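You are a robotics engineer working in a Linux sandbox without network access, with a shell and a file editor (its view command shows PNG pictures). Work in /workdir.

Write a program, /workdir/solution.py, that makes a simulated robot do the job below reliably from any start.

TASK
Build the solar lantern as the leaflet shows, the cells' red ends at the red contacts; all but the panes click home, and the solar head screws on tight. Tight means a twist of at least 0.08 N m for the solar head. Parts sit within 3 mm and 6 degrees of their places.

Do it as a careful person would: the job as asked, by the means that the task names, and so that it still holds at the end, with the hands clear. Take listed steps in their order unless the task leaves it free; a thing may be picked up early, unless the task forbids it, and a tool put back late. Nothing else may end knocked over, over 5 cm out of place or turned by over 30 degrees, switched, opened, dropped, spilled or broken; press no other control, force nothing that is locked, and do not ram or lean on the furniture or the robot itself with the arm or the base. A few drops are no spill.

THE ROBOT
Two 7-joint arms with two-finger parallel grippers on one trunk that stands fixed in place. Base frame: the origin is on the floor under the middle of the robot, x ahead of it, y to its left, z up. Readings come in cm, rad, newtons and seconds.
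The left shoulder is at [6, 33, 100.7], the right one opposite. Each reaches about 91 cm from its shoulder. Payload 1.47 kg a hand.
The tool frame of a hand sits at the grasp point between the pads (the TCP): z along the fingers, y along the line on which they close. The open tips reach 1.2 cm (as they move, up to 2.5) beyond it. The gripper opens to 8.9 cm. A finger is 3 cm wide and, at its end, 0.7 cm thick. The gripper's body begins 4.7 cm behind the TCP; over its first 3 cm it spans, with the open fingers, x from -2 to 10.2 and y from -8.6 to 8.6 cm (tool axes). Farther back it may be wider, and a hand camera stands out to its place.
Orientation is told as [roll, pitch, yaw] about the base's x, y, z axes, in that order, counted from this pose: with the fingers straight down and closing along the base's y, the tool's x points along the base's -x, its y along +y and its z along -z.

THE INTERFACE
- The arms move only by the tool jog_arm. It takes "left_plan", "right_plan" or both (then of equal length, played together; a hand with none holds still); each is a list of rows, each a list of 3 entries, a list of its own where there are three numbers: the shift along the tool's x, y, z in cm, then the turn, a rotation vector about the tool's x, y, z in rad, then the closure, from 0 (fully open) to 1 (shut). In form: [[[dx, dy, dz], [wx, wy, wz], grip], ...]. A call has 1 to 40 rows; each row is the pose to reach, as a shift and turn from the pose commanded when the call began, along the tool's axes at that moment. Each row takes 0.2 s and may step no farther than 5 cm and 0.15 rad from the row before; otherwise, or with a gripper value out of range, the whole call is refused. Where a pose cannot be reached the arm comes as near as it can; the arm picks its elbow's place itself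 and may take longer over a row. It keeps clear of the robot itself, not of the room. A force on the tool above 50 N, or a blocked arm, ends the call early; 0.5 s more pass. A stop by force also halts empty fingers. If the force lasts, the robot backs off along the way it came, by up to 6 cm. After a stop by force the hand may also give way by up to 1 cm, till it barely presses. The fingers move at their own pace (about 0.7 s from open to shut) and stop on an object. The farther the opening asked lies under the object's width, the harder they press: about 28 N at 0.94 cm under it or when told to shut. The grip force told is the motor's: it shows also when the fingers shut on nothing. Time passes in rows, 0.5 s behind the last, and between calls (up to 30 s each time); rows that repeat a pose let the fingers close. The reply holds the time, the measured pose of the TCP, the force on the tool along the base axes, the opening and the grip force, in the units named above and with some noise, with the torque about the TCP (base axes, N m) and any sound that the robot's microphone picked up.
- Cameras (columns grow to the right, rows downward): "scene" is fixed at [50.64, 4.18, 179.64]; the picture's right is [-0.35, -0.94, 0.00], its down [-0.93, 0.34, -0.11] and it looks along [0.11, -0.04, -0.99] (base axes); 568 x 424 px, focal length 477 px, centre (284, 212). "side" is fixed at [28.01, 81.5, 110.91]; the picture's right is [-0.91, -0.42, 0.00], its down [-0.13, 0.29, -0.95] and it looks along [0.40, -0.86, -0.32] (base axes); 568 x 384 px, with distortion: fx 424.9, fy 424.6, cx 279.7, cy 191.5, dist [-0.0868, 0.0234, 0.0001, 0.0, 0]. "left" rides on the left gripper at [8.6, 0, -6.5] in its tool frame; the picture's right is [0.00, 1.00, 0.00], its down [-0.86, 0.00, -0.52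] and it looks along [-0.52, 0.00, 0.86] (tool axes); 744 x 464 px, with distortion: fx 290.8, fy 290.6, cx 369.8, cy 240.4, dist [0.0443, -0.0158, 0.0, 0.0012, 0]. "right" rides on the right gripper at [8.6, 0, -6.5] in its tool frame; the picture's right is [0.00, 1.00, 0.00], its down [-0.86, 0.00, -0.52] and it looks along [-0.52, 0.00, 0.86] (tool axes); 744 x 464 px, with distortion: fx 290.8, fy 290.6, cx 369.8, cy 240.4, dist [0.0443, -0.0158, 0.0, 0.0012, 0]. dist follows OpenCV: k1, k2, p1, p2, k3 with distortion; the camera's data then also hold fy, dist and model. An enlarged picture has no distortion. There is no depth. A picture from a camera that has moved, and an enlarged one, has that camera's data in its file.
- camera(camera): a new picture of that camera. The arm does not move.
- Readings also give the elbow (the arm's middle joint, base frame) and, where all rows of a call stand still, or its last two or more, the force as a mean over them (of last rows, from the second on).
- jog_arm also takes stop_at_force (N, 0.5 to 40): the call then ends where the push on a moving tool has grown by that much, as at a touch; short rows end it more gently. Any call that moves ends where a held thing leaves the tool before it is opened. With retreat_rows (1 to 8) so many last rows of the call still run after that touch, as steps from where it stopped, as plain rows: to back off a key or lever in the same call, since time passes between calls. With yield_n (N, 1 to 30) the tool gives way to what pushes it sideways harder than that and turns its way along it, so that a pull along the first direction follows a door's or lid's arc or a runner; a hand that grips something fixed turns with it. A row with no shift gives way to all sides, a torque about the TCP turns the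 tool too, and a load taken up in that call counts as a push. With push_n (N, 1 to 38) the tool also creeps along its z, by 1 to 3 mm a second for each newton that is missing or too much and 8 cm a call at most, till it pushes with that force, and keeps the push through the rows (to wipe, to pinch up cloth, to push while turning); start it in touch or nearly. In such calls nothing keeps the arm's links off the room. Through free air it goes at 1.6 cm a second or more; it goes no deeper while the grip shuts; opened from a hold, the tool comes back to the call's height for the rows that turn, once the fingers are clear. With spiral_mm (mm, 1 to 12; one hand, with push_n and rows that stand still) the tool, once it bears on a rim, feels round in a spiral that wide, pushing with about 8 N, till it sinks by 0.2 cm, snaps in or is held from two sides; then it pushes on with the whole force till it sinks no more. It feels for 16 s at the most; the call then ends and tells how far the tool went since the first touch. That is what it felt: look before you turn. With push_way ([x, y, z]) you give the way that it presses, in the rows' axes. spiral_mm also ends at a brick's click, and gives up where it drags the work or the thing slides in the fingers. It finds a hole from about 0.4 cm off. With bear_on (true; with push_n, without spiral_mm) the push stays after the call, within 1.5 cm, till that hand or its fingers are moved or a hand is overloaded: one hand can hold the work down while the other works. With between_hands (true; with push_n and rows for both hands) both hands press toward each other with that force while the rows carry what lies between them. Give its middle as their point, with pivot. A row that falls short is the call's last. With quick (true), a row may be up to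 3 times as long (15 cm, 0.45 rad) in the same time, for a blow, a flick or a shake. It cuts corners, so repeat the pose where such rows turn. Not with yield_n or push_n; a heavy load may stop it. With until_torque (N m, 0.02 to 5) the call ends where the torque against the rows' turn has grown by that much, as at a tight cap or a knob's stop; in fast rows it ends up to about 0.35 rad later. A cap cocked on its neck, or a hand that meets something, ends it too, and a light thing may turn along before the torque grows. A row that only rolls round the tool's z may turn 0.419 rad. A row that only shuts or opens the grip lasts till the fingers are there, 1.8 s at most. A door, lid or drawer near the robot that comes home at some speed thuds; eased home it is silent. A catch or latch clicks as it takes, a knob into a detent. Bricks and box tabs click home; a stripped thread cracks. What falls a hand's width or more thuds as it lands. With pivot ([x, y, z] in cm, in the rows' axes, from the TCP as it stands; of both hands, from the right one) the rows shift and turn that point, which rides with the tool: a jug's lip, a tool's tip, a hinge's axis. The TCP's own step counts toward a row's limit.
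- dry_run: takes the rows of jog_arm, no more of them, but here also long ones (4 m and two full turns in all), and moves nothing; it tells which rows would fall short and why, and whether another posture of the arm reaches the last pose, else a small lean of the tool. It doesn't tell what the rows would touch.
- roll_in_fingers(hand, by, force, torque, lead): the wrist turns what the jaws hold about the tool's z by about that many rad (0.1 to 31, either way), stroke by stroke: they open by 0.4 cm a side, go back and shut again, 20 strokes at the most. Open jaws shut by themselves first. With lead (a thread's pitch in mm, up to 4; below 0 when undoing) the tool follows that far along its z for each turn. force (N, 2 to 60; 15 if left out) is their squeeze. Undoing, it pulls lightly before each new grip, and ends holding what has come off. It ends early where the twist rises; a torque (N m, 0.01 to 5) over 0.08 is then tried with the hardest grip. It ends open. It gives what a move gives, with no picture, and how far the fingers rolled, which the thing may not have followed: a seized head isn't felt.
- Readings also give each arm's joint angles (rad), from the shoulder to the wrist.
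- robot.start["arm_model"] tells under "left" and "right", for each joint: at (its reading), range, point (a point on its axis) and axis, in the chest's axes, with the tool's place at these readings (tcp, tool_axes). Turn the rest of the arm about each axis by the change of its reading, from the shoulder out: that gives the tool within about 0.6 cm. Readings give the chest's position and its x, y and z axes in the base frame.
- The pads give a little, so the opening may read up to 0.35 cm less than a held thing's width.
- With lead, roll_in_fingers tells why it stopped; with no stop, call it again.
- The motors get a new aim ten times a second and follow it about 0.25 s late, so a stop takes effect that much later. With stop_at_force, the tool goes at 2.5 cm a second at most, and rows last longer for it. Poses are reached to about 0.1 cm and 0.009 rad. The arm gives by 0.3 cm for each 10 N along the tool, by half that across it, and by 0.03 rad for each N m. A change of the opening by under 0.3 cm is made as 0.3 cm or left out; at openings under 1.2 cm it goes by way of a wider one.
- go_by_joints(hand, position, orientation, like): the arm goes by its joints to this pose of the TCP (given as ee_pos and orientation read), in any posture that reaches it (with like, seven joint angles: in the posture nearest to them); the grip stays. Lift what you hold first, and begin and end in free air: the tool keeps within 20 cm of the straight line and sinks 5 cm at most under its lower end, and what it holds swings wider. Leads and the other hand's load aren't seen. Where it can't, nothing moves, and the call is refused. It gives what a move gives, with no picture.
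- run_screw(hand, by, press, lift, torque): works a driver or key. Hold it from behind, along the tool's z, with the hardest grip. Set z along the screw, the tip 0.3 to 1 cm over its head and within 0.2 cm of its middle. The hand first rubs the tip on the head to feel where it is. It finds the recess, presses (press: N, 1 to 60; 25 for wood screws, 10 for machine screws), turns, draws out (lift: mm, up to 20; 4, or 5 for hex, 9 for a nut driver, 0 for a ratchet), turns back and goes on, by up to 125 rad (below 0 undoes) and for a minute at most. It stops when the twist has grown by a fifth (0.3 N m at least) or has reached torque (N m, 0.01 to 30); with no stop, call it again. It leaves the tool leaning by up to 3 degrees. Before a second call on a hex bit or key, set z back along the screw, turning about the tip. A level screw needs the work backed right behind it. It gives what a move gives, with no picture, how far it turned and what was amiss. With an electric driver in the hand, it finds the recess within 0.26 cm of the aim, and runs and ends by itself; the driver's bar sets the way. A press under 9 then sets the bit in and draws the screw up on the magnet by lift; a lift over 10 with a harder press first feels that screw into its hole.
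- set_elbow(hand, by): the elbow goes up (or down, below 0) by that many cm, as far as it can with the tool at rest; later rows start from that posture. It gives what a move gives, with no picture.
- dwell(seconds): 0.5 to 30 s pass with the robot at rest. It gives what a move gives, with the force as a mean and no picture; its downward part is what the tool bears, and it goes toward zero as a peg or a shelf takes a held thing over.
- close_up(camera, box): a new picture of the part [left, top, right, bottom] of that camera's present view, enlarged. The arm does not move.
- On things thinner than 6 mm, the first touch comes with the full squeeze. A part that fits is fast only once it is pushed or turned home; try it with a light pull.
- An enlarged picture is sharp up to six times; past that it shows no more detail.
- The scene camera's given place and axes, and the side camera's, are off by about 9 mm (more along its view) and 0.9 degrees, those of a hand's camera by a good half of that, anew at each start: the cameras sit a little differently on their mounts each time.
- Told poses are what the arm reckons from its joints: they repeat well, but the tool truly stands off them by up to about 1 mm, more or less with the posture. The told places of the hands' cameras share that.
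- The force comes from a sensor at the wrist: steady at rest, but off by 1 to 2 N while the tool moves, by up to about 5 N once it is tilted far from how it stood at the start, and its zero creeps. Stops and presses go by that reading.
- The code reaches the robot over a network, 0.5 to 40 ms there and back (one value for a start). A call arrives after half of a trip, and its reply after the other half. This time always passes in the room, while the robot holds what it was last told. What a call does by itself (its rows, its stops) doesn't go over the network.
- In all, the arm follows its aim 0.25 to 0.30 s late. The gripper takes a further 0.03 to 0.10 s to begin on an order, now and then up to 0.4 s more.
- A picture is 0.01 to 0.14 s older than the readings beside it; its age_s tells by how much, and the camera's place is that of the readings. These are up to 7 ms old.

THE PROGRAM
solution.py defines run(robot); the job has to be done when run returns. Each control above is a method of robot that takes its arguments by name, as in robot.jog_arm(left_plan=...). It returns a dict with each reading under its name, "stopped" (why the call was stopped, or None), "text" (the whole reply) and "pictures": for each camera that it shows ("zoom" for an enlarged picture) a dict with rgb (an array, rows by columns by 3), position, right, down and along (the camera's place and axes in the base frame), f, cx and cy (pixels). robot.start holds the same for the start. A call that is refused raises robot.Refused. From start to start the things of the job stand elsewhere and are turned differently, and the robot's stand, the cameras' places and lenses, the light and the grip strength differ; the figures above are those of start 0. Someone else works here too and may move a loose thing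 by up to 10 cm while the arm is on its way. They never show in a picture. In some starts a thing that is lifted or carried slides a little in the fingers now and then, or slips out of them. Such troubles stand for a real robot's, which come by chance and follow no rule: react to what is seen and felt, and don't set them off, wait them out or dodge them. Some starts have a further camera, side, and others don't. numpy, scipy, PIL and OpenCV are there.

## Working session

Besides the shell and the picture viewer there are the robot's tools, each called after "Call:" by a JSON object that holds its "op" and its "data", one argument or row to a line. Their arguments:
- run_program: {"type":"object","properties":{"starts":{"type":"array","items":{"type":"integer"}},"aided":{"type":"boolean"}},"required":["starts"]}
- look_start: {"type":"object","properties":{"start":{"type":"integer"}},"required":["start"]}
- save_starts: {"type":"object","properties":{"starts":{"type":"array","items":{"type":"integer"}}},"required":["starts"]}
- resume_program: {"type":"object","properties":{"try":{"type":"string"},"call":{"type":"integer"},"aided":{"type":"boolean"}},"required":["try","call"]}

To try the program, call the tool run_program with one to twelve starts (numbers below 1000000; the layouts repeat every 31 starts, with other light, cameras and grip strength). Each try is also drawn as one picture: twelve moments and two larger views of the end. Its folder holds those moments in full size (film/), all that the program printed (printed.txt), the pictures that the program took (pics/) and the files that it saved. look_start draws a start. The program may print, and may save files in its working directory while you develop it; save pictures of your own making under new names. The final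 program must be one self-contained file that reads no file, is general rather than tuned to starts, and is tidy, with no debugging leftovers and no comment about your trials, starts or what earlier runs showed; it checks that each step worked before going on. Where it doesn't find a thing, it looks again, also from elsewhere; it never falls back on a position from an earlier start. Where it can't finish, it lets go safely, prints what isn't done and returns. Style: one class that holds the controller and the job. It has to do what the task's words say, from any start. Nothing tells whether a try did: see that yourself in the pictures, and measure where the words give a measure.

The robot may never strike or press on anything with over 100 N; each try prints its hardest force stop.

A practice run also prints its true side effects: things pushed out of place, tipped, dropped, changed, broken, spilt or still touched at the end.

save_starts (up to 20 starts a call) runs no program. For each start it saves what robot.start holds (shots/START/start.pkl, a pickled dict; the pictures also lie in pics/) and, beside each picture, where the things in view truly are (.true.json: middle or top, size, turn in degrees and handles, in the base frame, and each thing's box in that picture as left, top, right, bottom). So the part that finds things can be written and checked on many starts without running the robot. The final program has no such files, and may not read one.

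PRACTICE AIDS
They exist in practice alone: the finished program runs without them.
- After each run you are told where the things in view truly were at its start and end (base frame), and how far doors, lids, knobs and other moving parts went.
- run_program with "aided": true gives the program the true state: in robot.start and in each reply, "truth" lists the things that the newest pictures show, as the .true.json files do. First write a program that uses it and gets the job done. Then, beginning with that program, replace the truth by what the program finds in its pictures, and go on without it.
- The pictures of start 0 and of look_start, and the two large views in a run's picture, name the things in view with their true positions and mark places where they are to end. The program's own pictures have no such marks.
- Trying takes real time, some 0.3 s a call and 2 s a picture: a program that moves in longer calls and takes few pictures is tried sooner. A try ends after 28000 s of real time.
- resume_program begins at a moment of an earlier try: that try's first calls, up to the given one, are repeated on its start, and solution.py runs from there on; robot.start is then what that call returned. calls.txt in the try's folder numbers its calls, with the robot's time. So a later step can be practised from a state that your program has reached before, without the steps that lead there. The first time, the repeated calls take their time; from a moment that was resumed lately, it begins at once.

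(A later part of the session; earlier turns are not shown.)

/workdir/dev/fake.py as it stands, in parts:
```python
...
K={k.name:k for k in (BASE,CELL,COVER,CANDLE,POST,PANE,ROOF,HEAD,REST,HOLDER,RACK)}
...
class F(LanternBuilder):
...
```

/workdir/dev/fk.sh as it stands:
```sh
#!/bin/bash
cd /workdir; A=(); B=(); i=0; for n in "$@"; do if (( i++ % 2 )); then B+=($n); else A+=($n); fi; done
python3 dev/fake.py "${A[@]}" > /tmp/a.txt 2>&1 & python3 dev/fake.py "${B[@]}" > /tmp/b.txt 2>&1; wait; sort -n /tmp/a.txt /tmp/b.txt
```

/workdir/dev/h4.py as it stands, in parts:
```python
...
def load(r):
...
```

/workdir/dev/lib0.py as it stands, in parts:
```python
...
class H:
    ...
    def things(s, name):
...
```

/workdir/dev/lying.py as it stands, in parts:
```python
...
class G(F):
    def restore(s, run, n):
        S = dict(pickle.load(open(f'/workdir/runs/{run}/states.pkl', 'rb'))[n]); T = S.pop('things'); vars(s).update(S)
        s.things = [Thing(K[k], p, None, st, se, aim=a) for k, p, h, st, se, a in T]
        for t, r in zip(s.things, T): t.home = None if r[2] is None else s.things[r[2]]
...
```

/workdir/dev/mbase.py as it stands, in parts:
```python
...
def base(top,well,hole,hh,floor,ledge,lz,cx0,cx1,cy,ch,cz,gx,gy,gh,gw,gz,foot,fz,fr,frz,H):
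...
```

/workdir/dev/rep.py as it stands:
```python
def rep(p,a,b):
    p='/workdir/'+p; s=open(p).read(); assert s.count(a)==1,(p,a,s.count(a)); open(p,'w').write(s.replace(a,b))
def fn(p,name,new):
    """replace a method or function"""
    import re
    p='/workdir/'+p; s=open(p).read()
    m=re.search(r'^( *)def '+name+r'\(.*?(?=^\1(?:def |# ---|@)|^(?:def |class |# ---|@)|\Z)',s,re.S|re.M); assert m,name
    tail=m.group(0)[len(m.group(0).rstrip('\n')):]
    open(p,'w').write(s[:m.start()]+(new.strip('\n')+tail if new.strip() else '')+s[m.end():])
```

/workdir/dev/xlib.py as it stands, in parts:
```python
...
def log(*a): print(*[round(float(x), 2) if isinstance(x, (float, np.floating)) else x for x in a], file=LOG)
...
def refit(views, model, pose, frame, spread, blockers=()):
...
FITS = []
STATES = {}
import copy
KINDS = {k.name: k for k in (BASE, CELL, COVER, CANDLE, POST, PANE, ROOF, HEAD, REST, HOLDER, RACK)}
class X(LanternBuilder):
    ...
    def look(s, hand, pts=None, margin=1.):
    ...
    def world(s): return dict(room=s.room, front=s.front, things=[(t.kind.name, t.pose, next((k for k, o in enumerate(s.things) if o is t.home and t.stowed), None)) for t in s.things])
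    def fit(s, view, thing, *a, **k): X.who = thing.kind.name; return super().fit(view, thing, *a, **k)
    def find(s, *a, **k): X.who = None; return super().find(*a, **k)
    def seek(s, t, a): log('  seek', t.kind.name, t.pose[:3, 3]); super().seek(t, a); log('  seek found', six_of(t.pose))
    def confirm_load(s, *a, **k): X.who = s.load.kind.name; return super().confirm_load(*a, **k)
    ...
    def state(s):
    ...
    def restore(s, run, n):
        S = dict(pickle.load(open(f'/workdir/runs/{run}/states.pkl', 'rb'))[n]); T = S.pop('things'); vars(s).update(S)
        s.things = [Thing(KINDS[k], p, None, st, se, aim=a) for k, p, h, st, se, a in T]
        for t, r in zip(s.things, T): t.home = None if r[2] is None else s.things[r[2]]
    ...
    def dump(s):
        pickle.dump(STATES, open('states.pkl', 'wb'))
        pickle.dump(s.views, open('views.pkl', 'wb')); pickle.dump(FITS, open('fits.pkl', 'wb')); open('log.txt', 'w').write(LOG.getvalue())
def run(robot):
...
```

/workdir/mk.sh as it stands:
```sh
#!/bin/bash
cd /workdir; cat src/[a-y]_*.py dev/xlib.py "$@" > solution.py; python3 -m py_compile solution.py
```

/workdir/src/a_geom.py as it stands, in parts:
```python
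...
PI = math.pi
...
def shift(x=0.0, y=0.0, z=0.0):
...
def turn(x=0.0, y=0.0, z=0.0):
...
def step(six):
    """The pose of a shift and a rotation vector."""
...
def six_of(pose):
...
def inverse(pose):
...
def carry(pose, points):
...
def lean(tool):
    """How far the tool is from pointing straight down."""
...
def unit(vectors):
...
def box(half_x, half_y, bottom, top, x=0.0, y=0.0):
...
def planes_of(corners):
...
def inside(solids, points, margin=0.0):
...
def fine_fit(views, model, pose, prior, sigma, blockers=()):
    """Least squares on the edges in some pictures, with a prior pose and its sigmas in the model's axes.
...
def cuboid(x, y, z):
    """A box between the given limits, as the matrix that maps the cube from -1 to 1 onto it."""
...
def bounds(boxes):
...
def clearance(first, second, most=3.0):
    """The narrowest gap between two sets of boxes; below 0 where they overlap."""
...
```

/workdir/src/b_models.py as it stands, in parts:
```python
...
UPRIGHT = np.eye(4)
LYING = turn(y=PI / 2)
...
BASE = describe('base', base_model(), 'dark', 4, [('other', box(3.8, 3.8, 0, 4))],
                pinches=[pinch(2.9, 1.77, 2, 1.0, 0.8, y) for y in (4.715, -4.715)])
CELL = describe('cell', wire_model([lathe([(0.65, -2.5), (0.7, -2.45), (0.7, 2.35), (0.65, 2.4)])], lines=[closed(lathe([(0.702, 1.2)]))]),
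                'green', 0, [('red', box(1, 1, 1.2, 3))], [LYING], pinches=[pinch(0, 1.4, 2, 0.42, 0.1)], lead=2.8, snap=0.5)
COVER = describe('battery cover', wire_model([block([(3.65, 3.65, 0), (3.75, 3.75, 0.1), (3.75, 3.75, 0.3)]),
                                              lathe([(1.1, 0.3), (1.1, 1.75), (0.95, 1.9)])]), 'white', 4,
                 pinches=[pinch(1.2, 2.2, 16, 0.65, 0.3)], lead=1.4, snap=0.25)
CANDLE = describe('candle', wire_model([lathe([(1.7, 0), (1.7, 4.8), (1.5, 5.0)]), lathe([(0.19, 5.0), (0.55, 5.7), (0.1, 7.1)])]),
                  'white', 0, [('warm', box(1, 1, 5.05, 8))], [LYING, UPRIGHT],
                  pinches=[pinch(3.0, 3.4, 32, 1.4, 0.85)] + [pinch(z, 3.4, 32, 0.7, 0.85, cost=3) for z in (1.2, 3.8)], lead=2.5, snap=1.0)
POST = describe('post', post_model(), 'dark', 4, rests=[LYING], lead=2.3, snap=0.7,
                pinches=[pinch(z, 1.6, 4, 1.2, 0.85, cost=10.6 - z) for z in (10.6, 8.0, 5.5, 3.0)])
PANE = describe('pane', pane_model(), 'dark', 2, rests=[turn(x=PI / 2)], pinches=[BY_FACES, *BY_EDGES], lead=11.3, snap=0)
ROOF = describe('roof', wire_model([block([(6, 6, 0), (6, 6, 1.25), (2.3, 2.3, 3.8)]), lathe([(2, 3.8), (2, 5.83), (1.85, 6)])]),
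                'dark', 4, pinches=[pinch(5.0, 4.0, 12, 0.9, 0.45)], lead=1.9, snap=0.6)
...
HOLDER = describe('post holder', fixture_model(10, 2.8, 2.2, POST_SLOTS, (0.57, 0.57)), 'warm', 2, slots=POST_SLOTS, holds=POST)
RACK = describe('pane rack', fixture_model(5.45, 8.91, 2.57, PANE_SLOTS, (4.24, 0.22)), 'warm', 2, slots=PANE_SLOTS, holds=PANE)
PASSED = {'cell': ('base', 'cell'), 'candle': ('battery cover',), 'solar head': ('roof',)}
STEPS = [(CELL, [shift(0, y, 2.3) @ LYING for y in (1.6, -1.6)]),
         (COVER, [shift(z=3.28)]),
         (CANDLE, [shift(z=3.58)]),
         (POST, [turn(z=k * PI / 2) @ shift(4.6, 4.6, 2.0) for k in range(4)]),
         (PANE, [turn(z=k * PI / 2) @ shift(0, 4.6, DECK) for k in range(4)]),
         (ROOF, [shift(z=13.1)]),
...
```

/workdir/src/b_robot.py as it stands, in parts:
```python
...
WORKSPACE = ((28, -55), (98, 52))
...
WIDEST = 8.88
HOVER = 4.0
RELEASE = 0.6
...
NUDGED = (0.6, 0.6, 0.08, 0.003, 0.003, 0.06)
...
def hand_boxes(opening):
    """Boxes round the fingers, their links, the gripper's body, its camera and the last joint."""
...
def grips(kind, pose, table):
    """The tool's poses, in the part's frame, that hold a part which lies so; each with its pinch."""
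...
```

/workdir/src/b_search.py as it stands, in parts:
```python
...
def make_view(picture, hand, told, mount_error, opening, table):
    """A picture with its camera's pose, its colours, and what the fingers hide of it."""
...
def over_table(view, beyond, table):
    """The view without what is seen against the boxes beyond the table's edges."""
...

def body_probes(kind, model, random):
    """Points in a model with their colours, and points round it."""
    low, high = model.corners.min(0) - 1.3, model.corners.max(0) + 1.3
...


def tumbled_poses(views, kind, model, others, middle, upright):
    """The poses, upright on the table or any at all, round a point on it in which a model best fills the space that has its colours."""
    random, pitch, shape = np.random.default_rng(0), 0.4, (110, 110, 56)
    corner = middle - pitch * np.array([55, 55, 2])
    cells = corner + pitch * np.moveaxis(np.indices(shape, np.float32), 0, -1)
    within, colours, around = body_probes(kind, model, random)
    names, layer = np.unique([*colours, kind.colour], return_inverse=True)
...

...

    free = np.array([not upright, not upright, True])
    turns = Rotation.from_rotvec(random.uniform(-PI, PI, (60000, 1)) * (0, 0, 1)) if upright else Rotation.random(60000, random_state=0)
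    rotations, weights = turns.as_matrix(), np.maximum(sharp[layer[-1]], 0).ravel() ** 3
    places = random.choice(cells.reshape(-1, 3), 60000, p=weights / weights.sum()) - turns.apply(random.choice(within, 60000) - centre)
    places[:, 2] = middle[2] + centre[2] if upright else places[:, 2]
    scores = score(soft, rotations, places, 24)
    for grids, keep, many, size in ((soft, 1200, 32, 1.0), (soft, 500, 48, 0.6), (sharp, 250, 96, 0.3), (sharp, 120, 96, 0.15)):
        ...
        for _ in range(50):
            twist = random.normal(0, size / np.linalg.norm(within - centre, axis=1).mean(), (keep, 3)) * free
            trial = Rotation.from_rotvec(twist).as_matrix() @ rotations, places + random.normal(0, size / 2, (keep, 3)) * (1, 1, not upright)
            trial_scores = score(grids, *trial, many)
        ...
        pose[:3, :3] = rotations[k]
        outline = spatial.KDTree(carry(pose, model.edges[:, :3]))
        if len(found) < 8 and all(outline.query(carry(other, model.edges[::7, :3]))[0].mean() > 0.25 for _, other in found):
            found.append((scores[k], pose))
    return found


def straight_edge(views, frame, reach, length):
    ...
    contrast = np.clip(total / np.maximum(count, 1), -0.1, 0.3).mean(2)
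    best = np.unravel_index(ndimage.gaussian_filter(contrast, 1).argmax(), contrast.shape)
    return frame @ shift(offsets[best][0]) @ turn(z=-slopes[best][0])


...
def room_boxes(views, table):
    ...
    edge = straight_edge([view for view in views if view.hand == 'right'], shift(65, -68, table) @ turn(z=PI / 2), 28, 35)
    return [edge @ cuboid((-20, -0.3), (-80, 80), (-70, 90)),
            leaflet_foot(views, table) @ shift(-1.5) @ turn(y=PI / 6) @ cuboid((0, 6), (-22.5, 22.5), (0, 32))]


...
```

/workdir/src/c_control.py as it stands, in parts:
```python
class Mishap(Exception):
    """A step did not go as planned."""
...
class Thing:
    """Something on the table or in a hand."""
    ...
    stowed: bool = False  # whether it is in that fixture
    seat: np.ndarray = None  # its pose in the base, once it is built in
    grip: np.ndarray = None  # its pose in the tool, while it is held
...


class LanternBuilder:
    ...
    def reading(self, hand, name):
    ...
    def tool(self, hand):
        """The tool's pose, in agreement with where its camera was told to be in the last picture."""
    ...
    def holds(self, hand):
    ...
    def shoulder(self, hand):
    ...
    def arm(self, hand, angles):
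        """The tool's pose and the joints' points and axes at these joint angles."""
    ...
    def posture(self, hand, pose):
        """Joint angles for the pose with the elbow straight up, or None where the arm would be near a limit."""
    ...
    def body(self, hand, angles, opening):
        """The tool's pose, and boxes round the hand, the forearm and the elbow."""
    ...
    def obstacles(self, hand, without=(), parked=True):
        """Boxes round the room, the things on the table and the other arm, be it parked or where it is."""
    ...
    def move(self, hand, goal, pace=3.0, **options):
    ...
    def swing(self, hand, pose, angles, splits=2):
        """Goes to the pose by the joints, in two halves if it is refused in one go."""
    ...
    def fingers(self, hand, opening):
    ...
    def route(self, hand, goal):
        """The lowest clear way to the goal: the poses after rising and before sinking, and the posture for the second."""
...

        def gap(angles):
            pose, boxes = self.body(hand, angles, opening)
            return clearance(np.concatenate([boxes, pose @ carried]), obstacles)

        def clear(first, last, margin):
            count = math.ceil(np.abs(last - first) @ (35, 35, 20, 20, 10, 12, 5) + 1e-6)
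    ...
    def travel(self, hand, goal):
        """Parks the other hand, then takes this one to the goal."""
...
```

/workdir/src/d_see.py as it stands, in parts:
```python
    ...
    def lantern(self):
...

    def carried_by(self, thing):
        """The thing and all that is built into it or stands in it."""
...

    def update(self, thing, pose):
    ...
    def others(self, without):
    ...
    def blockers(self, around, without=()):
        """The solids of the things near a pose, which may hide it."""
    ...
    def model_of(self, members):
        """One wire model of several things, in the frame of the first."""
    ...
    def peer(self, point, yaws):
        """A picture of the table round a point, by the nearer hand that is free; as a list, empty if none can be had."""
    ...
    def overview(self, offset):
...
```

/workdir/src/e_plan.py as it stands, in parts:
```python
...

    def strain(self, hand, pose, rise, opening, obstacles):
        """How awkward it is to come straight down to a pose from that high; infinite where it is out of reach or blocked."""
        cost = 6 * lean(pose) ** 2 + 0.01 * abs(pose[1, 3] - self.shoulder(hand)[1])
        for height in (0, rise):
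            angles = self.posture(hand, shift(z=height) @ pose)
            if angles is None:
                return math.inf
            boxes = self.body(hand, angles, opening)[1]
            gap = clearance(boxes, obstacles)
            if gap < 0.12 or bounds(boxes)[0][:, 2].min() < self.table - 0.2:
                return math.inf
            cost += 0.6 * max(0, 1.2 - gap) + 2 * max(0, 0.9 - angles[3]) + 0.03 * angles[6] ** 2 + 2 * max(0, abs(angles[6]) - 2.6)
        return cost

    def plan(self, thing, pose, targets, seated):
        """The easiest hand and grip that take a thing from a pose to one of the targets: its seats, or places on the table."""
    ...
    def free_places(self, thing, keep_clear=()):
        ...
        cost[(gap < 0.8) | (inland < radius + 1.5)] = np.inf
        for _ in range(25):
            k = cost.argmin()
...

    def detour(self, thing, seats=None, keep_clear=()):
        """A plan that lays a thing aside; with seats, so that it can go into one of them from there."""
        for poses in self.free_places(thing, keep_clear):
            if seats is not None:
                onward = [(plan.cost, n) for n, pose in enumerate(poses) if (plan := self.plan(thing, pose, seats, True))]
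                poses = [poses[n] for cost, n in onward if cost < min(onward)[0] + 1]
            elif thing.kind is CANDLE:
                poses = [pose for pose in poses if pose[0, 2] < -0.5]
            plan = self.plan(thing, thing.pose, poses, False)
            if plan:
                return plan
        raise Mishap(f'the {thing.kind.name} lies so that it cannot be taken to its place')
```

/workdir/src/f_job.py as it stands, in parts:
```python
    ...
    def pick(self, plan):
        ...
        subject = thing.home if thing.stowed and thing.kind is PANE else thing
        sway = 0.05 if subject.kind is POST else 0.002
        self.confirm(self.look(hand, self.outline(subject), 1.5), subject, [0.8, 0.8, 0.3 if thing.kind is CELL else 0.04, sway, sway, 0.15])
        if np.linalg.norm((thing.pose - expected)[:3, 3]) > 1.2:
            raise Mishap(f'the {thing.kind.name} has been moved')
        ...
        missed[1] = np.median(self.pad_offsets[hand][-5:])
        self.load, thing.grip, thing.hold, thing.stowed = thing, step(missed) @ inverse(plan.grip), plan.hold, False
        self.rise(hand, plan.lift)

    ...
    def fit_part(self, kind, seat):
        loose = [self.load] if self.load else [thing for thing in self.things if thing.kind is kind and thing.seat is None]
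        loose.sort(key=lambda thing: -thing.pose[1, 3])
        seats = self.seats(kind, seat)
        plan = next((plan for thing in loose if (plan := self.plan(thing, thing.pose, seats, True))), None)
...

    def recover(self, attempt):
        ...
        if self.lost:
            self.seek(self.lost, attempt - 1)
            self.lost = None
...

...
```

```bash
cd /workdir; python3 - <<'EOF'
import sys; sys.path.insert(0,'dev')
from rep import *
# wall
rep('src/b_search.py',"edge @ cuboid((-20, -0.3), (-80, 80), (-70, 90))","edge @ cuboid((-20, -0.9), (-80, 80), (-70, 90))")
rep('src/b_search.py',"""    best = np.unravel_index(ndimage.gaussian_filter(contrast, 1).argmax(), contrast.shape)""",
"""    best = np.unravel_index((ndimage.gaussian_filter(contrast, 1) * (1 - 3 * np.abs(slopes[..., 0]))).argmax(), contrast.shape)""")
# route
rep('src/c_control.py',"""
        def gap(angles):
            pose, boxes = self.body(hand, angles, opening)
            return clearance(np.concatenate([boxes, pose @ carried]), obstacles)
""","""        allowance = max(0.0, 0.8 - clearance(self.body(hand, ends[0][1], opening)[1][-2:], obstacles))

        def gap(angles):
            \"\"\"The least clearance; links that begin in a tight spot may stay as near as they are.\"\"\"
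            pose, boxes = self.body(hand, angles, opening)
            return min(clearance(np.concatenate([boxes[:-2], pose @ carried]), obstacles), clearance(boxes[-2:], obstacles) + allowance)
""")
fn('src/e_plan.py','strain','''
    def strain(self, hand, pose, rise, opening, obstacles):
        """How awkward it is to come straight down to a pose from that high; infinite where it is out of reach or blocked."""
        cost = 6 * lean(pose) ** 2 + 0.01 * abs(pose[1, 3] - self.shoulder(hand)[1])
        boxes = pose @ hand_boxes(opening)
        if bounds(boxes)[0][:, 2].min() < self.table - 0.2 or clearance(boxes, obstacles, 0.2) < 0.12:
            return math.inf
        for height in (0, rise):
            angles = self.posture(hand, shift(z=height) @ pose)
            gap = -1 if angles is None else clearance(self.body(hand, angles, opening)[1], obstacles)
            if gap < 0.12:
                return math.inf
            cost += 0.6 * max(0, 1.2 - gap) + 2 * max(0, 0.9 - angles[3]) + 0.03 * angles[6] ** 2 + 2 * max(0, abs(angles[6]) - 2.6)
        return cost
''')
fn('src/e_plan.py','plan','''
    def plan(self, thing, pose, targets, seated, known=None):
        """The easiest hand and grip that take a thing from a pose to one of the targets: its seats, or places on the table.

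        known keeps the strains that have been worked out for this thing in the present scene.
        """
        kind, members, best, known = thing.kind, self.carried_by(thing), None, {} if known is None else known
        passed = [other for other in self.lantern() if other.kind.name in PASSED.get(kind.name, ())]
        lift, under = (max(kind.lead, HOVER), passed) if self.in_lantern(thing, pose) else (HOVER, [thing.home] * (kind is CELL))
        around = {(hand, placing): self.obstacles(hand, members + (passed * seated if placing else under))
                  for hand in HANDS for placing in (False, True)}
        held = thing is self.load and pose is thing.pose

        def strain(hand, tool, rise, opening, placing):
            key = hand, (tool.round(1) + 0.0).tobytes(), rise, opening
            if key not in known:
                known[key] = self.strain(hand, tool, rise, min(opening, WIDEST), around[hand, placing])
            return known[key]

        def least_cost(choice):
            return choice[1].cost + 6 * lean(pose @ choice[0]) ** 2

        choices = [(inverse(thing.grip), thing.hold)] if held else sorted(grips(kind, pose, self.table), key=least_cost)
        for (grip, hold), hand in itertools.product(choices, [self.active] if held else HANDS):
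            bound = best.cost if best else math.inf
            if least_cost((grip, hold)) > bound:
                break
            lead, tilt, drop = (kind.lead, hold.tilt, hold.drop) if seated else (HOVER, 0.85, 0)
            options = [target for target in targets if lean(target @ grip) < tilt + 0.06]
            first, slack = min(((hold.cost + strain(hand, pose @ grip, lift, hold.width + slack, False) + 0.6 / slack, slack)
                                for slack in (1.4, 0.7) if options and not held), default=(0, 0))
            for target in options if first < bound else ():
                cost = first + strain(hand, shift(z=drop) @ target @ grip, lead - drop, hold.width + RELEASE, True) + 0.1 * (hand != self.active)
                if cost < (best.cost if best else math.inf):
                    best = SimpleNamespace(cost=cost, thing=thing, hand=hand, grip=grip, hold=hold, slack=slack, lift=lift, target=target)
        return best
''')
fn('src/e_plan.py','detour','''
    def detour(self, thing, seats=None, keep_clear=()):
        """A plan that lays a thing aside; with seats, so that it can go into one of them from there."""
        known = {}
        for poses in self.free_places(thing, keep_clear):
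            if seats is None and thing.kind is CANDLE:
                poses = [pose for pose in poses if pose[0, 2] < -0.5]
            plans = [plan for pose in poses if (plan := self.plan(thing, thing.pose, [pose], False, known))]
            for plan in plans if seats is not None else ():
                onward = self.plan(thing, plan.target, seats, True, known)
                plan.cost += 3 * onward.cost if onward else math.inf
            if any(plan.cost < math.inf for plan in plans):
                return min(plans, key=lambda plan: plan.cost)
        raise Mishap(f'the {thing.kind.name} lies so that it cannot be taken to its place')
''')
rep('src/e_plan.py',"for _ in range(25):","for _ in range(15):")
rep('src/d_see.py',"""    def carried_by(self, thing):""",'''    def in_lantern(self, thing, pose):
        """Tells whether a loose thing in that pose lies in or on the lantern."""
        return thing is not self.base and clearance(pose[None] @ thing.kind.box, self.base.pose[None] @ cuboid((-5.6, 5.6), (-5.6, 5.6), (0, 25))) < 0

    def carried_by(self, thing):''')
EOF
cp runs/026_start18/world.pkl /tmp/w18.pkl; python3 - <<'EOF'
import pickle,numpy as np,glob
# move the stored walls to the new margin
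for p in glob.glob('/workdir/dev/worlds/*.pkl')+['/tmp/w18.pkl']:
    W=pickle.load(open(p,'rb'))
    if not W.get('v2'):
        B=W['room'][0]; B[:3,3]-=B[:3,0]/np.linalg.norm(B[:3,0])*0.6; W['v2']=True; pickle.dump(W,open(p,'wb'))
EOF
cp /tmp/w18.pkl dev/worlds/49.pkl; time dev/fk.sh 18 49 0 29 2 16
```

```text
0 (79,-5) overL>(59,14) baseR0.3/0.3>(59,-1) ndleR0.2/0.2[29.3]>(61,9) ndleL0.8/0.8[9.0]  23s
2 (69,-10) overL>(60,33) baseR>(59,-7) ndleR0.8/0.8[8.8] paneR0.1/0.1 roofL0.1/0.1  21s
16 (71,-6) overL>(59,19) baseR>(59,-5) ndleR0.3/0.3[28.8]>(63,21) ndleL0.8/0.8[8.9] paneR0.1/0.1 headL0.2/0.2[4.2]>(66,18)  26s
18 (76,-2) overL>(67,39) baseR0.2/0.2>(59,-5) ndleR0.4/0.4[30.7]>(57,4) ndleL0.8/0.8[9.1] roofL0.2/0.2  33s
29 (79,4) overL>(62,24) baseL0.3/0.3>(63,0) ndleR0.4/0.4[31.3]>(62,28) ndleL0.8/0.8[9.1] postR0.2/0.2 paneR0.2/0.2 paneR0.1/0.1  31s
49 (76,-1) overL>(67,39) baseR0.2/0.2>(59,-5) ndleR0.4/0.4[32.1]>(58,4) ndleL0.8/0.8[9.1] roofL0.2/0.2  34s
real	1m33.596s
user	2m50.961s
sys	0m0.390s
```

```bash
cd /workdir; python3 - <<'EOF'
import sys; sys.path.insert(0,'dev')
from rep import *
rep('src/b_search.py','''    """The poses, upright on the table or any at all, round a point on it in which a model best fills the space that has its colours."""
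''','''    """The poses, upright on the table or any at all, round a point on it in which a model best fills the space that has its colours.

    With them comes a function that tells how well it does so in a given pose.
    """
''')
rep('src/b_search.py','''    random, pitch, shape = np.random.default_rng(0), 0.4, (110, 110, 56)
''','''    random, pitch, shape = np.random.default_rng(0), 0.4, (110, 110, 66)
''')
rep('src/b_search.py',"np.maximum(sharp[layer[-1]], 0).ravel() ** 3","np.maximum(sharp[layer[-1]], 1e-3).ravel() ** 3")
rep('src/b_search.py','''for _, other in found):
            found.append((scores[k], pose))
    return found''','''for other in found):
            found.append(pose)
    sharp = np.maximum(sharp, 0)
    return found, lambda pose: float(score(sharp, pose[None, :3, :3], carry(pose, [centre]), 96)[0])''')
fn('src/d_see.py','lodged','''
    def likely_places(self, thing):
        """Where a thing that has gone astray may well be: in a free slot of its fixture, on the seat that it was bound for,
        or as it was last known; each pose with its spread, and whether it is a slot."""
        filled = np.array([other.pose[:3, 3] for other in self.others([thing])])
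        slots = [thing.home.pose @ slot for slot in thing.home.kind.slots] if thing.home else []
        places = [(pose, [0.15, 0.15, 0.1, 0.04, 0.04, 0.03], True) for pose in slots if np.linalg.norm(filled - pose[:3, 3], axis=1).min() > 1]
        if thing.aim is not None:
            places.append((shift(z=thing.kind.snap) @ self.base.pose @ thing.aim, [0.4, 0.4, 0.6, 0.1, 0.1, 0.1], False))
        return places

    def settle(self, kind, pose):
        """The pose made level, if it is nearly one in which the thing rests on the table; else None."""
        for rest in kind.rests:
            up = rest[2, :3] * np.sign(pose[2, :3] @ rest[2, :3]) if rest is not UPRIGHT else rest[2, :3]
            if rest is LYING:
                up = unit(pose[2, :3] * (1, 1, 0))
                if kind.turns:
                    up = np.where(np.abs(up) == np.abs(up).max(), np.sign(up), 0)
            tilt = np.cross(up, pose[2, :3])
            level = pose @ shift(*kind.box[:3, 3]) @ turn(*-tilt) @ shift(*-kind.box[:3, 3])
            height = carry(level, kind.model.corners)[:, 2].min() - self.table
            if up @ pose[2, :3] > 0.99 and abs(height) < 0.3:
                return shift(z=-height) @ level
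        return None

    def inspect(self, thing, point):
        """Looks at the table round a point from three sides, and finds the thing there however it lies; tells whether it did."""
        views = [view for yaws in ((1.2, 2.0, 0.6), (-1.2, -2.0, -0.6), (PI, 2.2, -2.2)) for view in self.peer(point, yaws)]
        if len(views) < 2:
            return self.locate(views, thing, (point - 20, point + 20))
        if thing.kind in (POST, PANE) and self.fit(views[-1], thing.home, NUDGED) is None:
            self.locate(views[-1:], thing.home, (point - 25, point + 25))
        views = [over_table(view, [*self.room, self.front @ cuboid((-200, 0.5), (-200, 200), (-1, 0))], self.table) for view in views]
        return self.recognise(views, thing, point)

    def recognise(self, views, thing, point):
        kind, members = thing.kind, self.carried_by(thing)
        model, fixed = self.model_of(members), thing is self.base or bool(kind.slots)
        poses, filling = tumbled_poses(views, kind, model, self.others(members), np.r_[point, self.table], fixed)
        places = [(pose, [0.5, 0.5, 0.5, 0.12, 0.12, 0.2], False) for pose in poses]
        found = []
        for k, (pose, spread, stowed) in enumerate(places + self.likely_places(thing)):
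            pose, support = refit(views, model, pose, pose @ shift(*kind.box[:3, 3]), spread, self.blockers(pose, members))
            found.append((support + filling(pose) + 0.05 * pose[2, 2] + 0.1 * (k >= len(places)), pose, stowed))
            self.note('    any', kind.name, k, (pose @ kind.box)[:3, 3], pose[:3, 2], support, filling(pose))
        for _, pose in self.find(views, thing, (point - 20, point + 20))[:2]:
            support = fine_fit(views, model, pose, pose, [0.01] * 3 + [0.001] * 3, self.blockers(pose, members))[1]
            found.append((support + filling(pose) + 0.05 * pose[2, 2] + 0.1, pose, False))
            self.note('    flat', kind.name, k, (pose @ kind.box)[:3, 3], pose[:3, 2], support, filling(pose))
        score, pose, stowed = max(found, key=lambda each: each[0])
        if score > 1.1:
            self.update(thing, pose)
            thing.stowed = stowed
        return score > 1.1
''')
fn('src/d_see.py','seek','''
    def seek(self, thing):
        """Finds a thing that is not where it should be: near there first, then all over the table."""
        thing.stowed = False
        if self.inspect(thing, (thing.pose @ thing.kind.box)[:2, 3]):
            return
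        for offset in (0, 12):
            for _, pose in self.find(self.overview(offset), thing, WORKSPACE)[:2]:
                if self.inspect(thing, (pose @ thing.kind.box)[:2, 3]):
                    return
        raise Mishap(f'the {thing.kind.name} is not to be seen')
''')
rep('src/f_job.py',"self.seek(self.lost, attempt - 1)","self.seek(self.lost)")
rep('dev/xlib.py',"def seek(s, t, a): log('  seek', t.kind.name, t.pose[:3, 3]); super().seek(t, a); log('  seek found', six_of(t.pose))",
"""def seek(s, t):
        log('  seek', t.kind.name, t.pose[:3, 3]); super().seek(t); c = (t.pose @ t.kind.box)[:3, 3]
        near = min(s.truth or [], key=lambda o: np.linalg.norm(c - o['centre']), default=None)
        log('  seek found', c, t.pose[:3, 2], 'stowed' * t.stowed, near and (near['name'], np.array(near['centre'])))
    def recognise(s, views, t, point):
        X.who = None; CASES.append(dict(ids=[v.n for v in views], thing=s.things.index(t), point=point, state=s.state(), truth=s.truth)); return super().recognise(views, t, point)""")
rep('dev/xlib.py',"STATES = {}\n","STATES = {}\nCASES = []\n")
rep('dev/xlib.py',"        pickle.dump(STATES, open('states.pkl', 'wb'))\n","        pickle.dump(STATES, open('states.pkl', 'wb')); pickle.dump(CASES, open('cases.pkl', 'wb'))\n")
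EOF
python3 -c "
import pickle; V=pickle.load(open('/workdir/runs/011_start31/views.pkl','rb')); print(V[0]['truth'] and V[0]['truth'][:2])"; cat shots/0/pics/000_scene.true.json | head -40
```

```text
[{'name': 'lantern base', 'centre': [79.0, -4.8, 75.8], 'size': [12.8, 12.8, 3.6], 'yaw': 166.0, 'tilt': 0, 'foot_top_z': [74.0, 77.6]}, {'name': 'lantern pane', 'centre': [69.2, -22.8, 79.6], 'size': [8.2, 0.3, 10.2], 'yaw': -2.0, 'tilt': 2, 'foot_top_z': [74.5, 84.7]}]
{"time_s": 0.0, "things": [{"name": "lantern base", "centre": [79.0, -4.8, 75.8], "size": [12.8, 12.8, 3.6], "yaw": 166.0, "tilt": 0, "foot_top_z": [74.0, 77.6], "box": [248, 103, 311, 165]}, {"name": "lantern pane", "centre": [69.2, -22.8, 79.6], "size": [8.2, 0.3, 10.2], "yaw": -2.0, "tilt": 2, "foot_top_z": [74.5, 84.7], "box": [362, 116, 384, 162]}, {"name": "lantern pane", "centre": [69.0, -27.2, 79.6], "size": [8.2, 0.3, 10.2], "yaw": -2.0, "tilt": 2, "foot_top_z": [74.5, 84.7], "box": [380, 109, 404, 154]}, {"name": "lantern pane", "centre": [68.9, -31.6, 79.6], "size": [8.2, 0.3, 10.2], "yaw": -2.0, "tilt": 2, "foot_top_z": [74.5, 84.7], "box": [399, 102, 424, 149]}, {"name": "lantern pane", "centre": [68.7, -36.0, 79.6], "size": [8.2, 0.3, 10.2], "yaw": -2.0, "tilt": 2, "foot_top_z": [74.5, 84.7], "box": [416, 96, 444, 143]}, {"name": "rechargeable cell", "centre": [68.7, 20.9, 75.2], "size": [5.0, 1.4, 1.4], "yaw": -86.0, "tilt": 0, "foot_top_z": [74.5, 75.9], "box": [176, 208, 199, 223]}, {"name": "rechargeable cell", "centre": [72.9, 21.2, 75.2], "size": [5.0, 1.4, 1.4], "yaw": -86.0, "tilt": 0, "foot_top_z": [74.5, 75.9], "box": [169, 191, 191, 206]}, {"name": "battery cover", "centre": [64.4, 8.8, 74.9], "size": [7.5, 7.5, 1.9], "yaw": -57.0, "tilt": 0, "foot_top_z": [74.0, 75.9], "box": [222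, 192, 269, 238]}, {"name": "electric candle", "centre": [80.0, -19.0, 75.7], "size": [3.4, 3.4, 7.1], "yaw": 23.0, "tilt": 90, "foot_top_z": [74.0, 77.4], "box": [325, 96, 352, 124]}, {"name": "corner post", "centre": [55.4, -11.8, 80.6], "size": [1.6, 1.6, 12.1], "yaw": -88.0, "tilt": 0, "foot_top_z": [74.6, 86.7], "box": [342, 208, 358, 223]}, {"name": "corner post", "centre": [55.6, -16.6, 80.6], "size": [1.6, 1.6, 12.1], "yaw": -88.0, "tilt": 0, "foot_top_z": [74.6, 86.7], "box": [362, 199, 380, 214]}, {"name": "corner post", "centre": [55.7, -21.4, 80.6], "size": [1.6, 1.6, 12.1], "yaw": -88.0, "tilt": 0, "foot_top_z": [74.6, 86.7], "box": [382, 190, 402, 206]}, {"name": "corner post", "centre": [55.9, -26.2, 80.6], "size": [1.6, 1.6, 12.1], "yaw": -88.0, "tilt": 0, "foot_top_z": [74.6, 86.7], "box": [401, 181, 424, 198]}, {"name": "lantern roof", "centre": [75.7, 34.8, 77.0], "size": [12.0, 12.0, 6.0], "yaw": -89.0, "tilt": 0, "foot_top_z": [74.0, 80.0], "box": [85, 174, 154, 244]}, {"name": "solar head", "centre": [58.3, 39.4, 75.1], "size": [5.4, 5.4, 2.2], "yaw": 155.0, "tilt": 0, "foot_top_z": [74.0, 76.2], "box": [111, 277, 138, 302]}, {"name": "post holder", "centre": [55.7, -19.0, 75.1], "size": [20.0, 5.6, 2.2], "yaw": -88.0, "tilt": 0, "foot_top_z": [74.0, 76.2], "box": [329, 177, 423, 235]}]}
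```

```bash
cd /workdir; python3 - <<'EOF'
import sys; sys.path.insert(0,'dev')
from rep import *
fn('src/d_see.py','settle','')
rep('src/f_job.py',"""        loose.sort(key=lambda thing: -thing.pose[1, 3])
""","""        loose = [thing for thing in loose if self.in_lantern(thing, thing.pose)] or sorted(loose, key=lambda thing: -thing.pose[1, 3])
""")
rep('src/c_control.py',"""    seat: np.ndarray = None  # its pose""","""    askew: bool = False  # whether it has fallen and does not rest flat on the table
    seat: np.ndarray = None  # its pose""")
rep('src/d_see.py',"""            found.append((support + filling(pose) + 0.05 * pose[2, 2] + 0.1 * (k >= len(places)), pose, stowed))""",
"""            found.append((support + filling(pose) + 0.05 * pose[2, 2] + 0.1 * (k >= len(places)), pose, stowed, not (stowed or fixed)))""")
rep('src/d_see.py',"+ 0.1, pose, False))","+ 0.1, pose, False, False))")
rep('src/d_see.py',"score, pose, stowed = max(found","score, pose, stowed, askew = max(found")
rep('src/d_see.py',"            thing.stowed = stowed\n        return score","            thing.stowed, thing.askew = stowed, askew\n        return score")
rep('src/f_job.py',"""        sway = 0.05 if subject.kind is POST else 0.002
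        self.confirm(self.look(hand, self.outline(subject), 1.5), subject, [0.8, 0.8, 0.3 if thing.kind is CELL else 0.04, sway, sway, 0.15])
""","""        sway, height = 0.05 if subject.kind is POST else 0.002, 0.3 if thing.kind is CELL else 0.04
        spread = [0.3, 0.3, 0.1, 0.03, 0.03, 0.08] if thing.askew else [0.8, 0.8, height, sway, sway, 0.15]
        self.confirm(self.look(hand, self.outline(subject), 1.5), subject, spread)
""")
rep('src/f_job.py',"""        self.load, thing.grip, thing.hold, thing.stowed = thing, step(missed) @ inverse(plan.grip), plan.hold, False
""","""        self.load, thing.grip, thing.hold = thing, step(missed) @ inverse(plan.grip), plan.hold
        thing.stowed = thing.askew = False
""")
rep('dev/xlib.py',"s.things = [Thing(KINDS[k], p, None, st, se, aim=a) for","s.things = [Thing(KINDS[k], p, None, st, seat=se, aim=a) for")
rep('dev/lying.py',"Thing(K[k], p, None, st, se, aim=a)","Thing(K[k], p, None, st, seat=se, aim=a)")
EOF
cat > dev/inject2.py <<'EOF'
ATTEMPTS = 4
_convey = X.convey
def convey(s, hand, goal):
    key = s.load and (s.load.kind.name, sum(t.kind is s.load.kind for t in s.lantern()))
    if s.holds(hand) and key in s.drops:
        s.drops.remove(key); u = s.rng.uniform(0.25, 1); up, over, angles = s.route(hand, goal)
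        if u > 0.1: s.move(hand, shift(*(up - s.tool(hand))[:3, 3] * min(1, (u - .1) / .2)) @ s.tool(hand))
        if u > 0.3:
            q = s.reading(hand, 'joint angles'); q = q + (angles - q) * (u - .3) / .7; s.swing(hand, s.arm(hand, q)[0], q)
        s.fingers(hand, s.load.hold.width + 1); s.fingers(hand, 0)
        log('  MISHAP INJECT', key, round(u, 2), s.tool(hand)[:3, 3], 'call', s.n)
        raise Mishap('dropped')
    return _convey(s, hand, goal)
X.convey = convey
_insert = X.insert
def insert(s, plan):
    if plan.thing.kind in DRY:
        s.travel(plan.hand, shift(z=plan.thing.kind.lead) @ plan.target @ inverse(plan.thing.grip))
        s.confirm_load([s.look_at_load()]); log('  MISHAP none: recovered', plan.thing.kind.name)
        s.carry_out(s.detour(plan.thing))
    else: _insert(s, plan)
X.insert = insert
def job(s):
    s.rng = np.random.default_rng(int(abs(s.robot.start['left_ee_pos'][0]) * 1000) + SEED)
    s.drops = []
    s.persist(s.survey); s.persist(s.prepare_site)
    s.drops = [(k, int(s.rng.integers(n))) for k, n in DROPS]
    for kind, seats in STEPS:
        for seat in sorted(seats, key=lambda seat: -(s.base.pose @ seat)[0, 3])[:1 if kind in DRY else 4]:
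            try: s.persist(s.fit_part, kind, seat)
            except Mishap as m:
                print('FAILED', kind.name, m); log('  MISHAP FAILED'); s.lost = None; s.dump()
                if s.load: s.withdraw()
                if kind in (POST, ROOF): return
                break
    s.withdraw()
EOF
cat > dev/j1.py <<'EOF'
SEED=1; DRY=(CELL,COVER,CANDLE); DROPS=[('cell',1),('battery cover',1),('candle',1),('post',4),('pane',4),('roof',1),('solar head',1)]
EOF
./mk.sh dev/inject2.py dev/j1.py; cat > dev/t1.py <<'EOF'
import sys; args=sys.argv[1:]; sys.argv=['x']
exec(open('/workdir/dev/fake.py').read().split("if __name__")[0])
st=pickle.load(open('/workdir/shots/0/start.pkl','rb'))
def load_views(d,ids,table):
    D=pickle.load(open(d+'/views.pkl','rb')); V=[]
    for i in ids:
        v=D[i]; p=dict(rgb=cv2.imdecode(v['jpg'],1),f=v['focal'],cx=v['centre'][0],cy=v['centre'][1])
        V.append(make_view(p,v['hand'],v['told'],inverse(v['told'])@v['pose'],v['opening'],table)); V[-1].rgb=p['rgb']; V[-1].things=v['things']
    return V
if __name__=='__main__':
  for run,ids,name,p in [('026_start25',[173,174,175],'pane',(59.4,-10)),('026_start4',[245,251,252],'post',(54,-34.8))]:
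    d='/workdir/runs/'+run; f=F(st); f.note=lambda *a: print(*[np.round(x,2) if not isinstance(x,str) else x for x in a])
    W=pickle.load(open(d+'/world.pkl','rb')); V=load_views(d,ids,74.); f.world(dict(W,things=V[0].things))
    for t in f.things:
        if t.kind in (POST,PANE): t.home=[o for o in f.things if o.kind is (HOLDER if t.kind is POST else RACK)][0]
    t=min([t for t in f.things if t.kind.name==name],key=lambda t:np.linalg.norm(t.pose[:2,3]-p)); t.stowed=False
    V=[over_table(v,[*f.room,f.front@cuboid((-200,0.5),(-200,200),(-1,0))],74) for v in V]
    t0=time.time(); print(f.recognise(V,t,np.array(p)),t.askew,time.time()-t0)
EOF
python3 dev/t1.py
```

```text
    any pane 0 [ 63.22 -17.07  75.44] [-0.04 -1.    0.07] 0.85 0.79
    any pane 1 [ 63.22 -17.07  75.44] [-0.05 -1.    0.07] 0.86 0.79
    any pane 2 [ 63.21 -17.07  75.44] [ 0.04  1.   -0.07] 0.84 0.76
    any pane 3 [ 63.22 -17.07  75.44] [ 0.05  1.   -0.07] 0.86 0.73
    any pane 4 [ 63.21 -17.08  75.43] [-0.04 -1.    0.07] 0.84 0.79
    any pane 5 [ 63.42 -16.91  75.93] [ 0.03  1.   -0.06] 0.71 0.75
    any pane 6 [ 63.21 -17.07  75.44] [ 0.05  1.   -0.07] 0.85 0.75
    any pane 7 [ 63.4  -16.89  75.96] [ 0.04  1.   -0.06] 0.71 0.7
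    any pane 8 [ 69.31 -29.09  79.71] [-0.01 -0.01  1.  ] 0.07 -0.0
    any pane 9 [ 70.49 -24.72  79.85] [-0.01 -0.08  1.  ] 0.16 -0.0
    any pane 10 [ 71.62 -20.6   79.95] [-0. -0.  1.] 0.25 -0.01
    any pane 11 [ 72.63 -16.78  79.78] [-0.03 -0.02  1.  ] 0.3 -0.0
    cand pane [ 53.4  -11.    74.17] 0.35 0.3
    cand pane [64.23 -7.94 74.17] 0.39 0.3
    cand pane [ 61.02 -22.45  74.17] 0.43 0.28
    cand pane [ 67.29 -22.46  74.17] 0.38 0.26
    flat pane 11 [ 62.09 -17.47  74.17] [ 0.21  0.98 -0.  ] 0.43 0.3
    flat pane 11 [ 63.35 -12.96  74.17] [-0.17 -0.99  0.  ] 0.39 0.16
True True 16.90697956085205
    any post 0 [ 54.27 -34.84  82.14] [ 0.01 -0.    1.  ] 0.7 0.68
    any post 1 [ 54.36 -35.07  82.67] [ 0.01 -0.    1.  ] 0.51 0.7
    any post 2 [ 54.27 -34.84  82.08] [ 0.01 -0.    1.  ] 0.7 0.62
    any post 3 [ 54.35 -35.13  81.67] [-0.01  0.    1.  ] 0.62 0.69
    any post 4 [ 54.25 -35.04  83.32] [0.03 0.01 1.  ] 0.52 0.7
    any post 5 [ 54.31 -34.76  82.98] [-0.07  0.06  1.  ] 0.43 0.71
    any post 6 [ 54.26 -35.36  82.51] [-0.02  0.05  1.  ] 0.49 0.68
    any post 7 [ 54.05 -34.86  82.23] [0.04 0.01 1.  ] 0.57 0.62
    any post 8 [ 51.77 -40.68  80.67] [-0.02  0.05  1.  ] 0.21 0.01
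    any post 9 [ 52.4  -36.07  80.72] [0.01 0.01 1.  ] 0.4 -0.03
    any post 10 [ 53.1  -31.19  80.62] [-0.02 -0.03  1.  ] 0.19 0.02
    any post 11 [ 53.7  -26.6   80.67] [0.01 0.01 1.  ] 0.15 -0.01
    cand post [ 61.39 -48.32  74.8 ] 0.29 0.61
    cand post [ 58.14 -48.37  74.8 ] 0.29 0.6
    cand post [ 54.62 -48.4   74.8 ] 0.29 0.56
    cand post [ 48.33 -48.45  74.8 ] 0.29 0.56
    flat post 11 [ 67.44 -48.24  74.8 ] [1.   0.01 0.  ] 0.28 0.18
    flat post 11 [ 64.19 -48.29  74.8 ] [1.   0.01 0.  ] 0.29 0.26
True True 7.821378707885742
```

```bash
cd /workdir; python3 - <<'EOF'
import sys; sys.path.insert(0,'dev')
from rep import *
fn('src/b_search.py','body_probes','''
def body_probes(kind, random):
    """Points in a thing with their colours, and points round it."""
    model = kind.model
    low, high = model.corners.min(0) - 1.3, model.corners.max(0) + 1.3
    points, hull = random.uniform(low, high, (60000, 3)), [planes_of(model.corners)]
    around = points[inside(hull, points, 1.3) & ~inside(hull, points, 0.7)]
    within = points[inside(model.solids, points, -0.1)]
    reach = np.linalg.norm(within - (low + high) / 2, axis=1) ** 2
    within = random.choice(within, 96, p=reach / reach.sum())
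    colours = np.full(len(within), kind.colour, object)
    for colour, planes in kind.marks:
        colours[inside([planes], within)] = colour
    return within, colours, random.choice(around, 96)
''')
p='src/b_search.py'
rep(p,"def tumbled_poses(views, kind, model, others, middle, upright):","def tumbled_poses(views, kind, others, middle):")
rep(p,"The poses, upright on the table or any at all, round a point on it in which a model best fills the space that has its colours.","The poses, turned any way, round a point on the table in which a thing best fills the space that has its colours.")
rep(p,"body_probes(kind, model, random)\n    names","body_probes(kind, random)\n    names")
rep(p,"""    free = np.array([not upright, not upright, True])
    turns = Rotation.from_rotvec(random.uniform(-PI, PI, (60000, 1)) * (0, 0, 1)) if upright else Rotation.random(60000, random_state=0)
""","""    turns = Rotation.random(60000, random_state=0)
""")
rep(p,"    places[:, 2] = middle[2] + centre[2] if upright else places[:, 2]\n","")
rep(p,"(keep, 3)) * free","(keep, 3))")
rep(p,"(keep, 3)) * (1, 1, not upright)","(keep, 3))")
rep(p,"carry(pose, model.edges[:, :3]))\n        if len(found) < 8 and all(outline.query(carry(other, model.edges[::7, :3]))","carry(pose, kind.model.edges[:, :3]))\n        if len(found) < 8 and all(outline.query(carry(other, kind.model.edges[::7, :3]))")
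fn('src/d_see.py','inspect','''
    def inspect(self, thing, point):
        """Looks at the table round a point from three sides, and finds the thing there; tells whether it did."""
        views = [view for yaws in ((1.2, 2.0, 0.6), (-1.2, -2.0, -0.6), (PI, 2.2, -2.2)) for view in self.peer(point, yaws)]
        if len(views) < 2 or thing.kind in (BASE, HOLDER, RACK):
            return self.locate(views, thing, (point - 20, point + 20))
        if thing.kind in (POST, PANE) and self.fit(views[-1], thing.home, NUDGED) is None:
            self.locate(views, thing.home, (point - 25, point + 25))
        beyond = [*self.room, self.front @ cuboid((-200, 0.5), (-200, 200), (-1, 0))]
        return self.recognise([over_table(view, beyond, self.table) for view in views], thing, point)
''')
fn('src/d_see.py','recognise','''
    def recognise(self, views, thing, point):
        """Finds a part near a point, be it flat on the table, in a likely place or askew on other things; tells whether it did."""
        kind, found = thing.kind, []
        tumbled, filling = tumbled_poses(views, kind, self.others([thing]), np.r_[point, self.table])
        guesses = [(pose, [0.5, 0.5, 0.5, 0.12, 0.12, 0.2], 'askew') for pose in tumbled] + self.likely_places(thing)
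        guesses += [(pose, [0.01] * 3 + [0.001] * 3, 'flat') for _, pose in self.find(views, thing, (point - 20, point + 20))[:2]]
        for pose, spread, how in guesses:
            pose, support = refit(views, kind.model, pose, pose @ shift(*kind.box[:3, 3]), spread, self.blockers(pose, [thing]))
            found.append((support + filling(pose) + 0.05 * pose[2, 2] + 0.1 * (how != 'askew'), pose, how))
            self.note('    any', kind.name, how, (pose @ kind.box)[:3, 3], pose[:3, 2], support, filling(pose))
        score, pose, how = max(found, key=lambda each: each[0])
        if score > 1.1:
            thing.pose, thing.stowed, thing.askew = pose, how == 'stowed', how in ('askew', 'on its seat')
        return score > 1.1
''')
rep('src/d_see.py',"""        \"\"\"Where a thing that has gone astray may well be: in a free slot of its fixture, on the seat that it was bound for,
        or as it was last known; each pose with its spread, and whether it is a slot.\"\"\"""","""        \"\"\"The free slots of a part's fixture and the seat that it was bound for; each with a spread and a name.\"\"\"""")
rep('src/d_see.py',"0.03], True) for pose in slots","0.03], 'stowed') for pose in slots")
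rep('src/d_see.py',"0.1, 0.1, 0.1], False))","0.1, 0.1, 0.1], 'on its seat'))")
EOF
./mk.sh dev/inject2.py dev/j1.py; python3 dev/t1.py | grep -v "askew\|cand"
```

```text
    any pane stowed [ 69.31 -29.09  79.71] [-0.01 -0.01  1.  ] 0.07 -0.0
    any pane stowed [ 70.49 -24.72  79.85] [-0.01 -0.08  1.  ] 0.16 -0.0
    any pane stowed [ 71.62 -20.6   79.95] [-0. -0.  1.] 0.25 -0.01
    any pane stowed [ 72.63 -16.78  79.78] [-0.03 -0.02  1.  ] 0.3 -0.0
    any pane flat [ 62.1  -17.48  74.18] [ 0.21  0.98 -0.  ] 0.43 0.3
    any pane flat [ 63.35 -12.96  74.18] [-0.17 -0.99  0.  ] 0.39 0.16
True True 18.735676527023315
    any post stowed [ 51.77 -40.68  80.67] [-0.02  0.05  1.  ] 0.21 0.01
    any post stowed [ 52.4  -36.07  80.72] [0.01 0.01 1.  ] 0.4 -0.03
    any post stowed [ 53.1  -31.19  80.62] [-0.02 -0.03  1.  ] 0.19 0.02
    any post stowed [ 53.7  -26.6   80.67] [0.01 0.01 1.  ] 0.15 -0.01
    any post flat [ 67.44 -48.24  74.8 ] [1.   0.01 0.  ] 0.28 0.18
    any post flat [ 64.19 -48.29  74.8 ] [1.   0.01 0.  ] 0.29 0.26
True True 13.625895023345947
```

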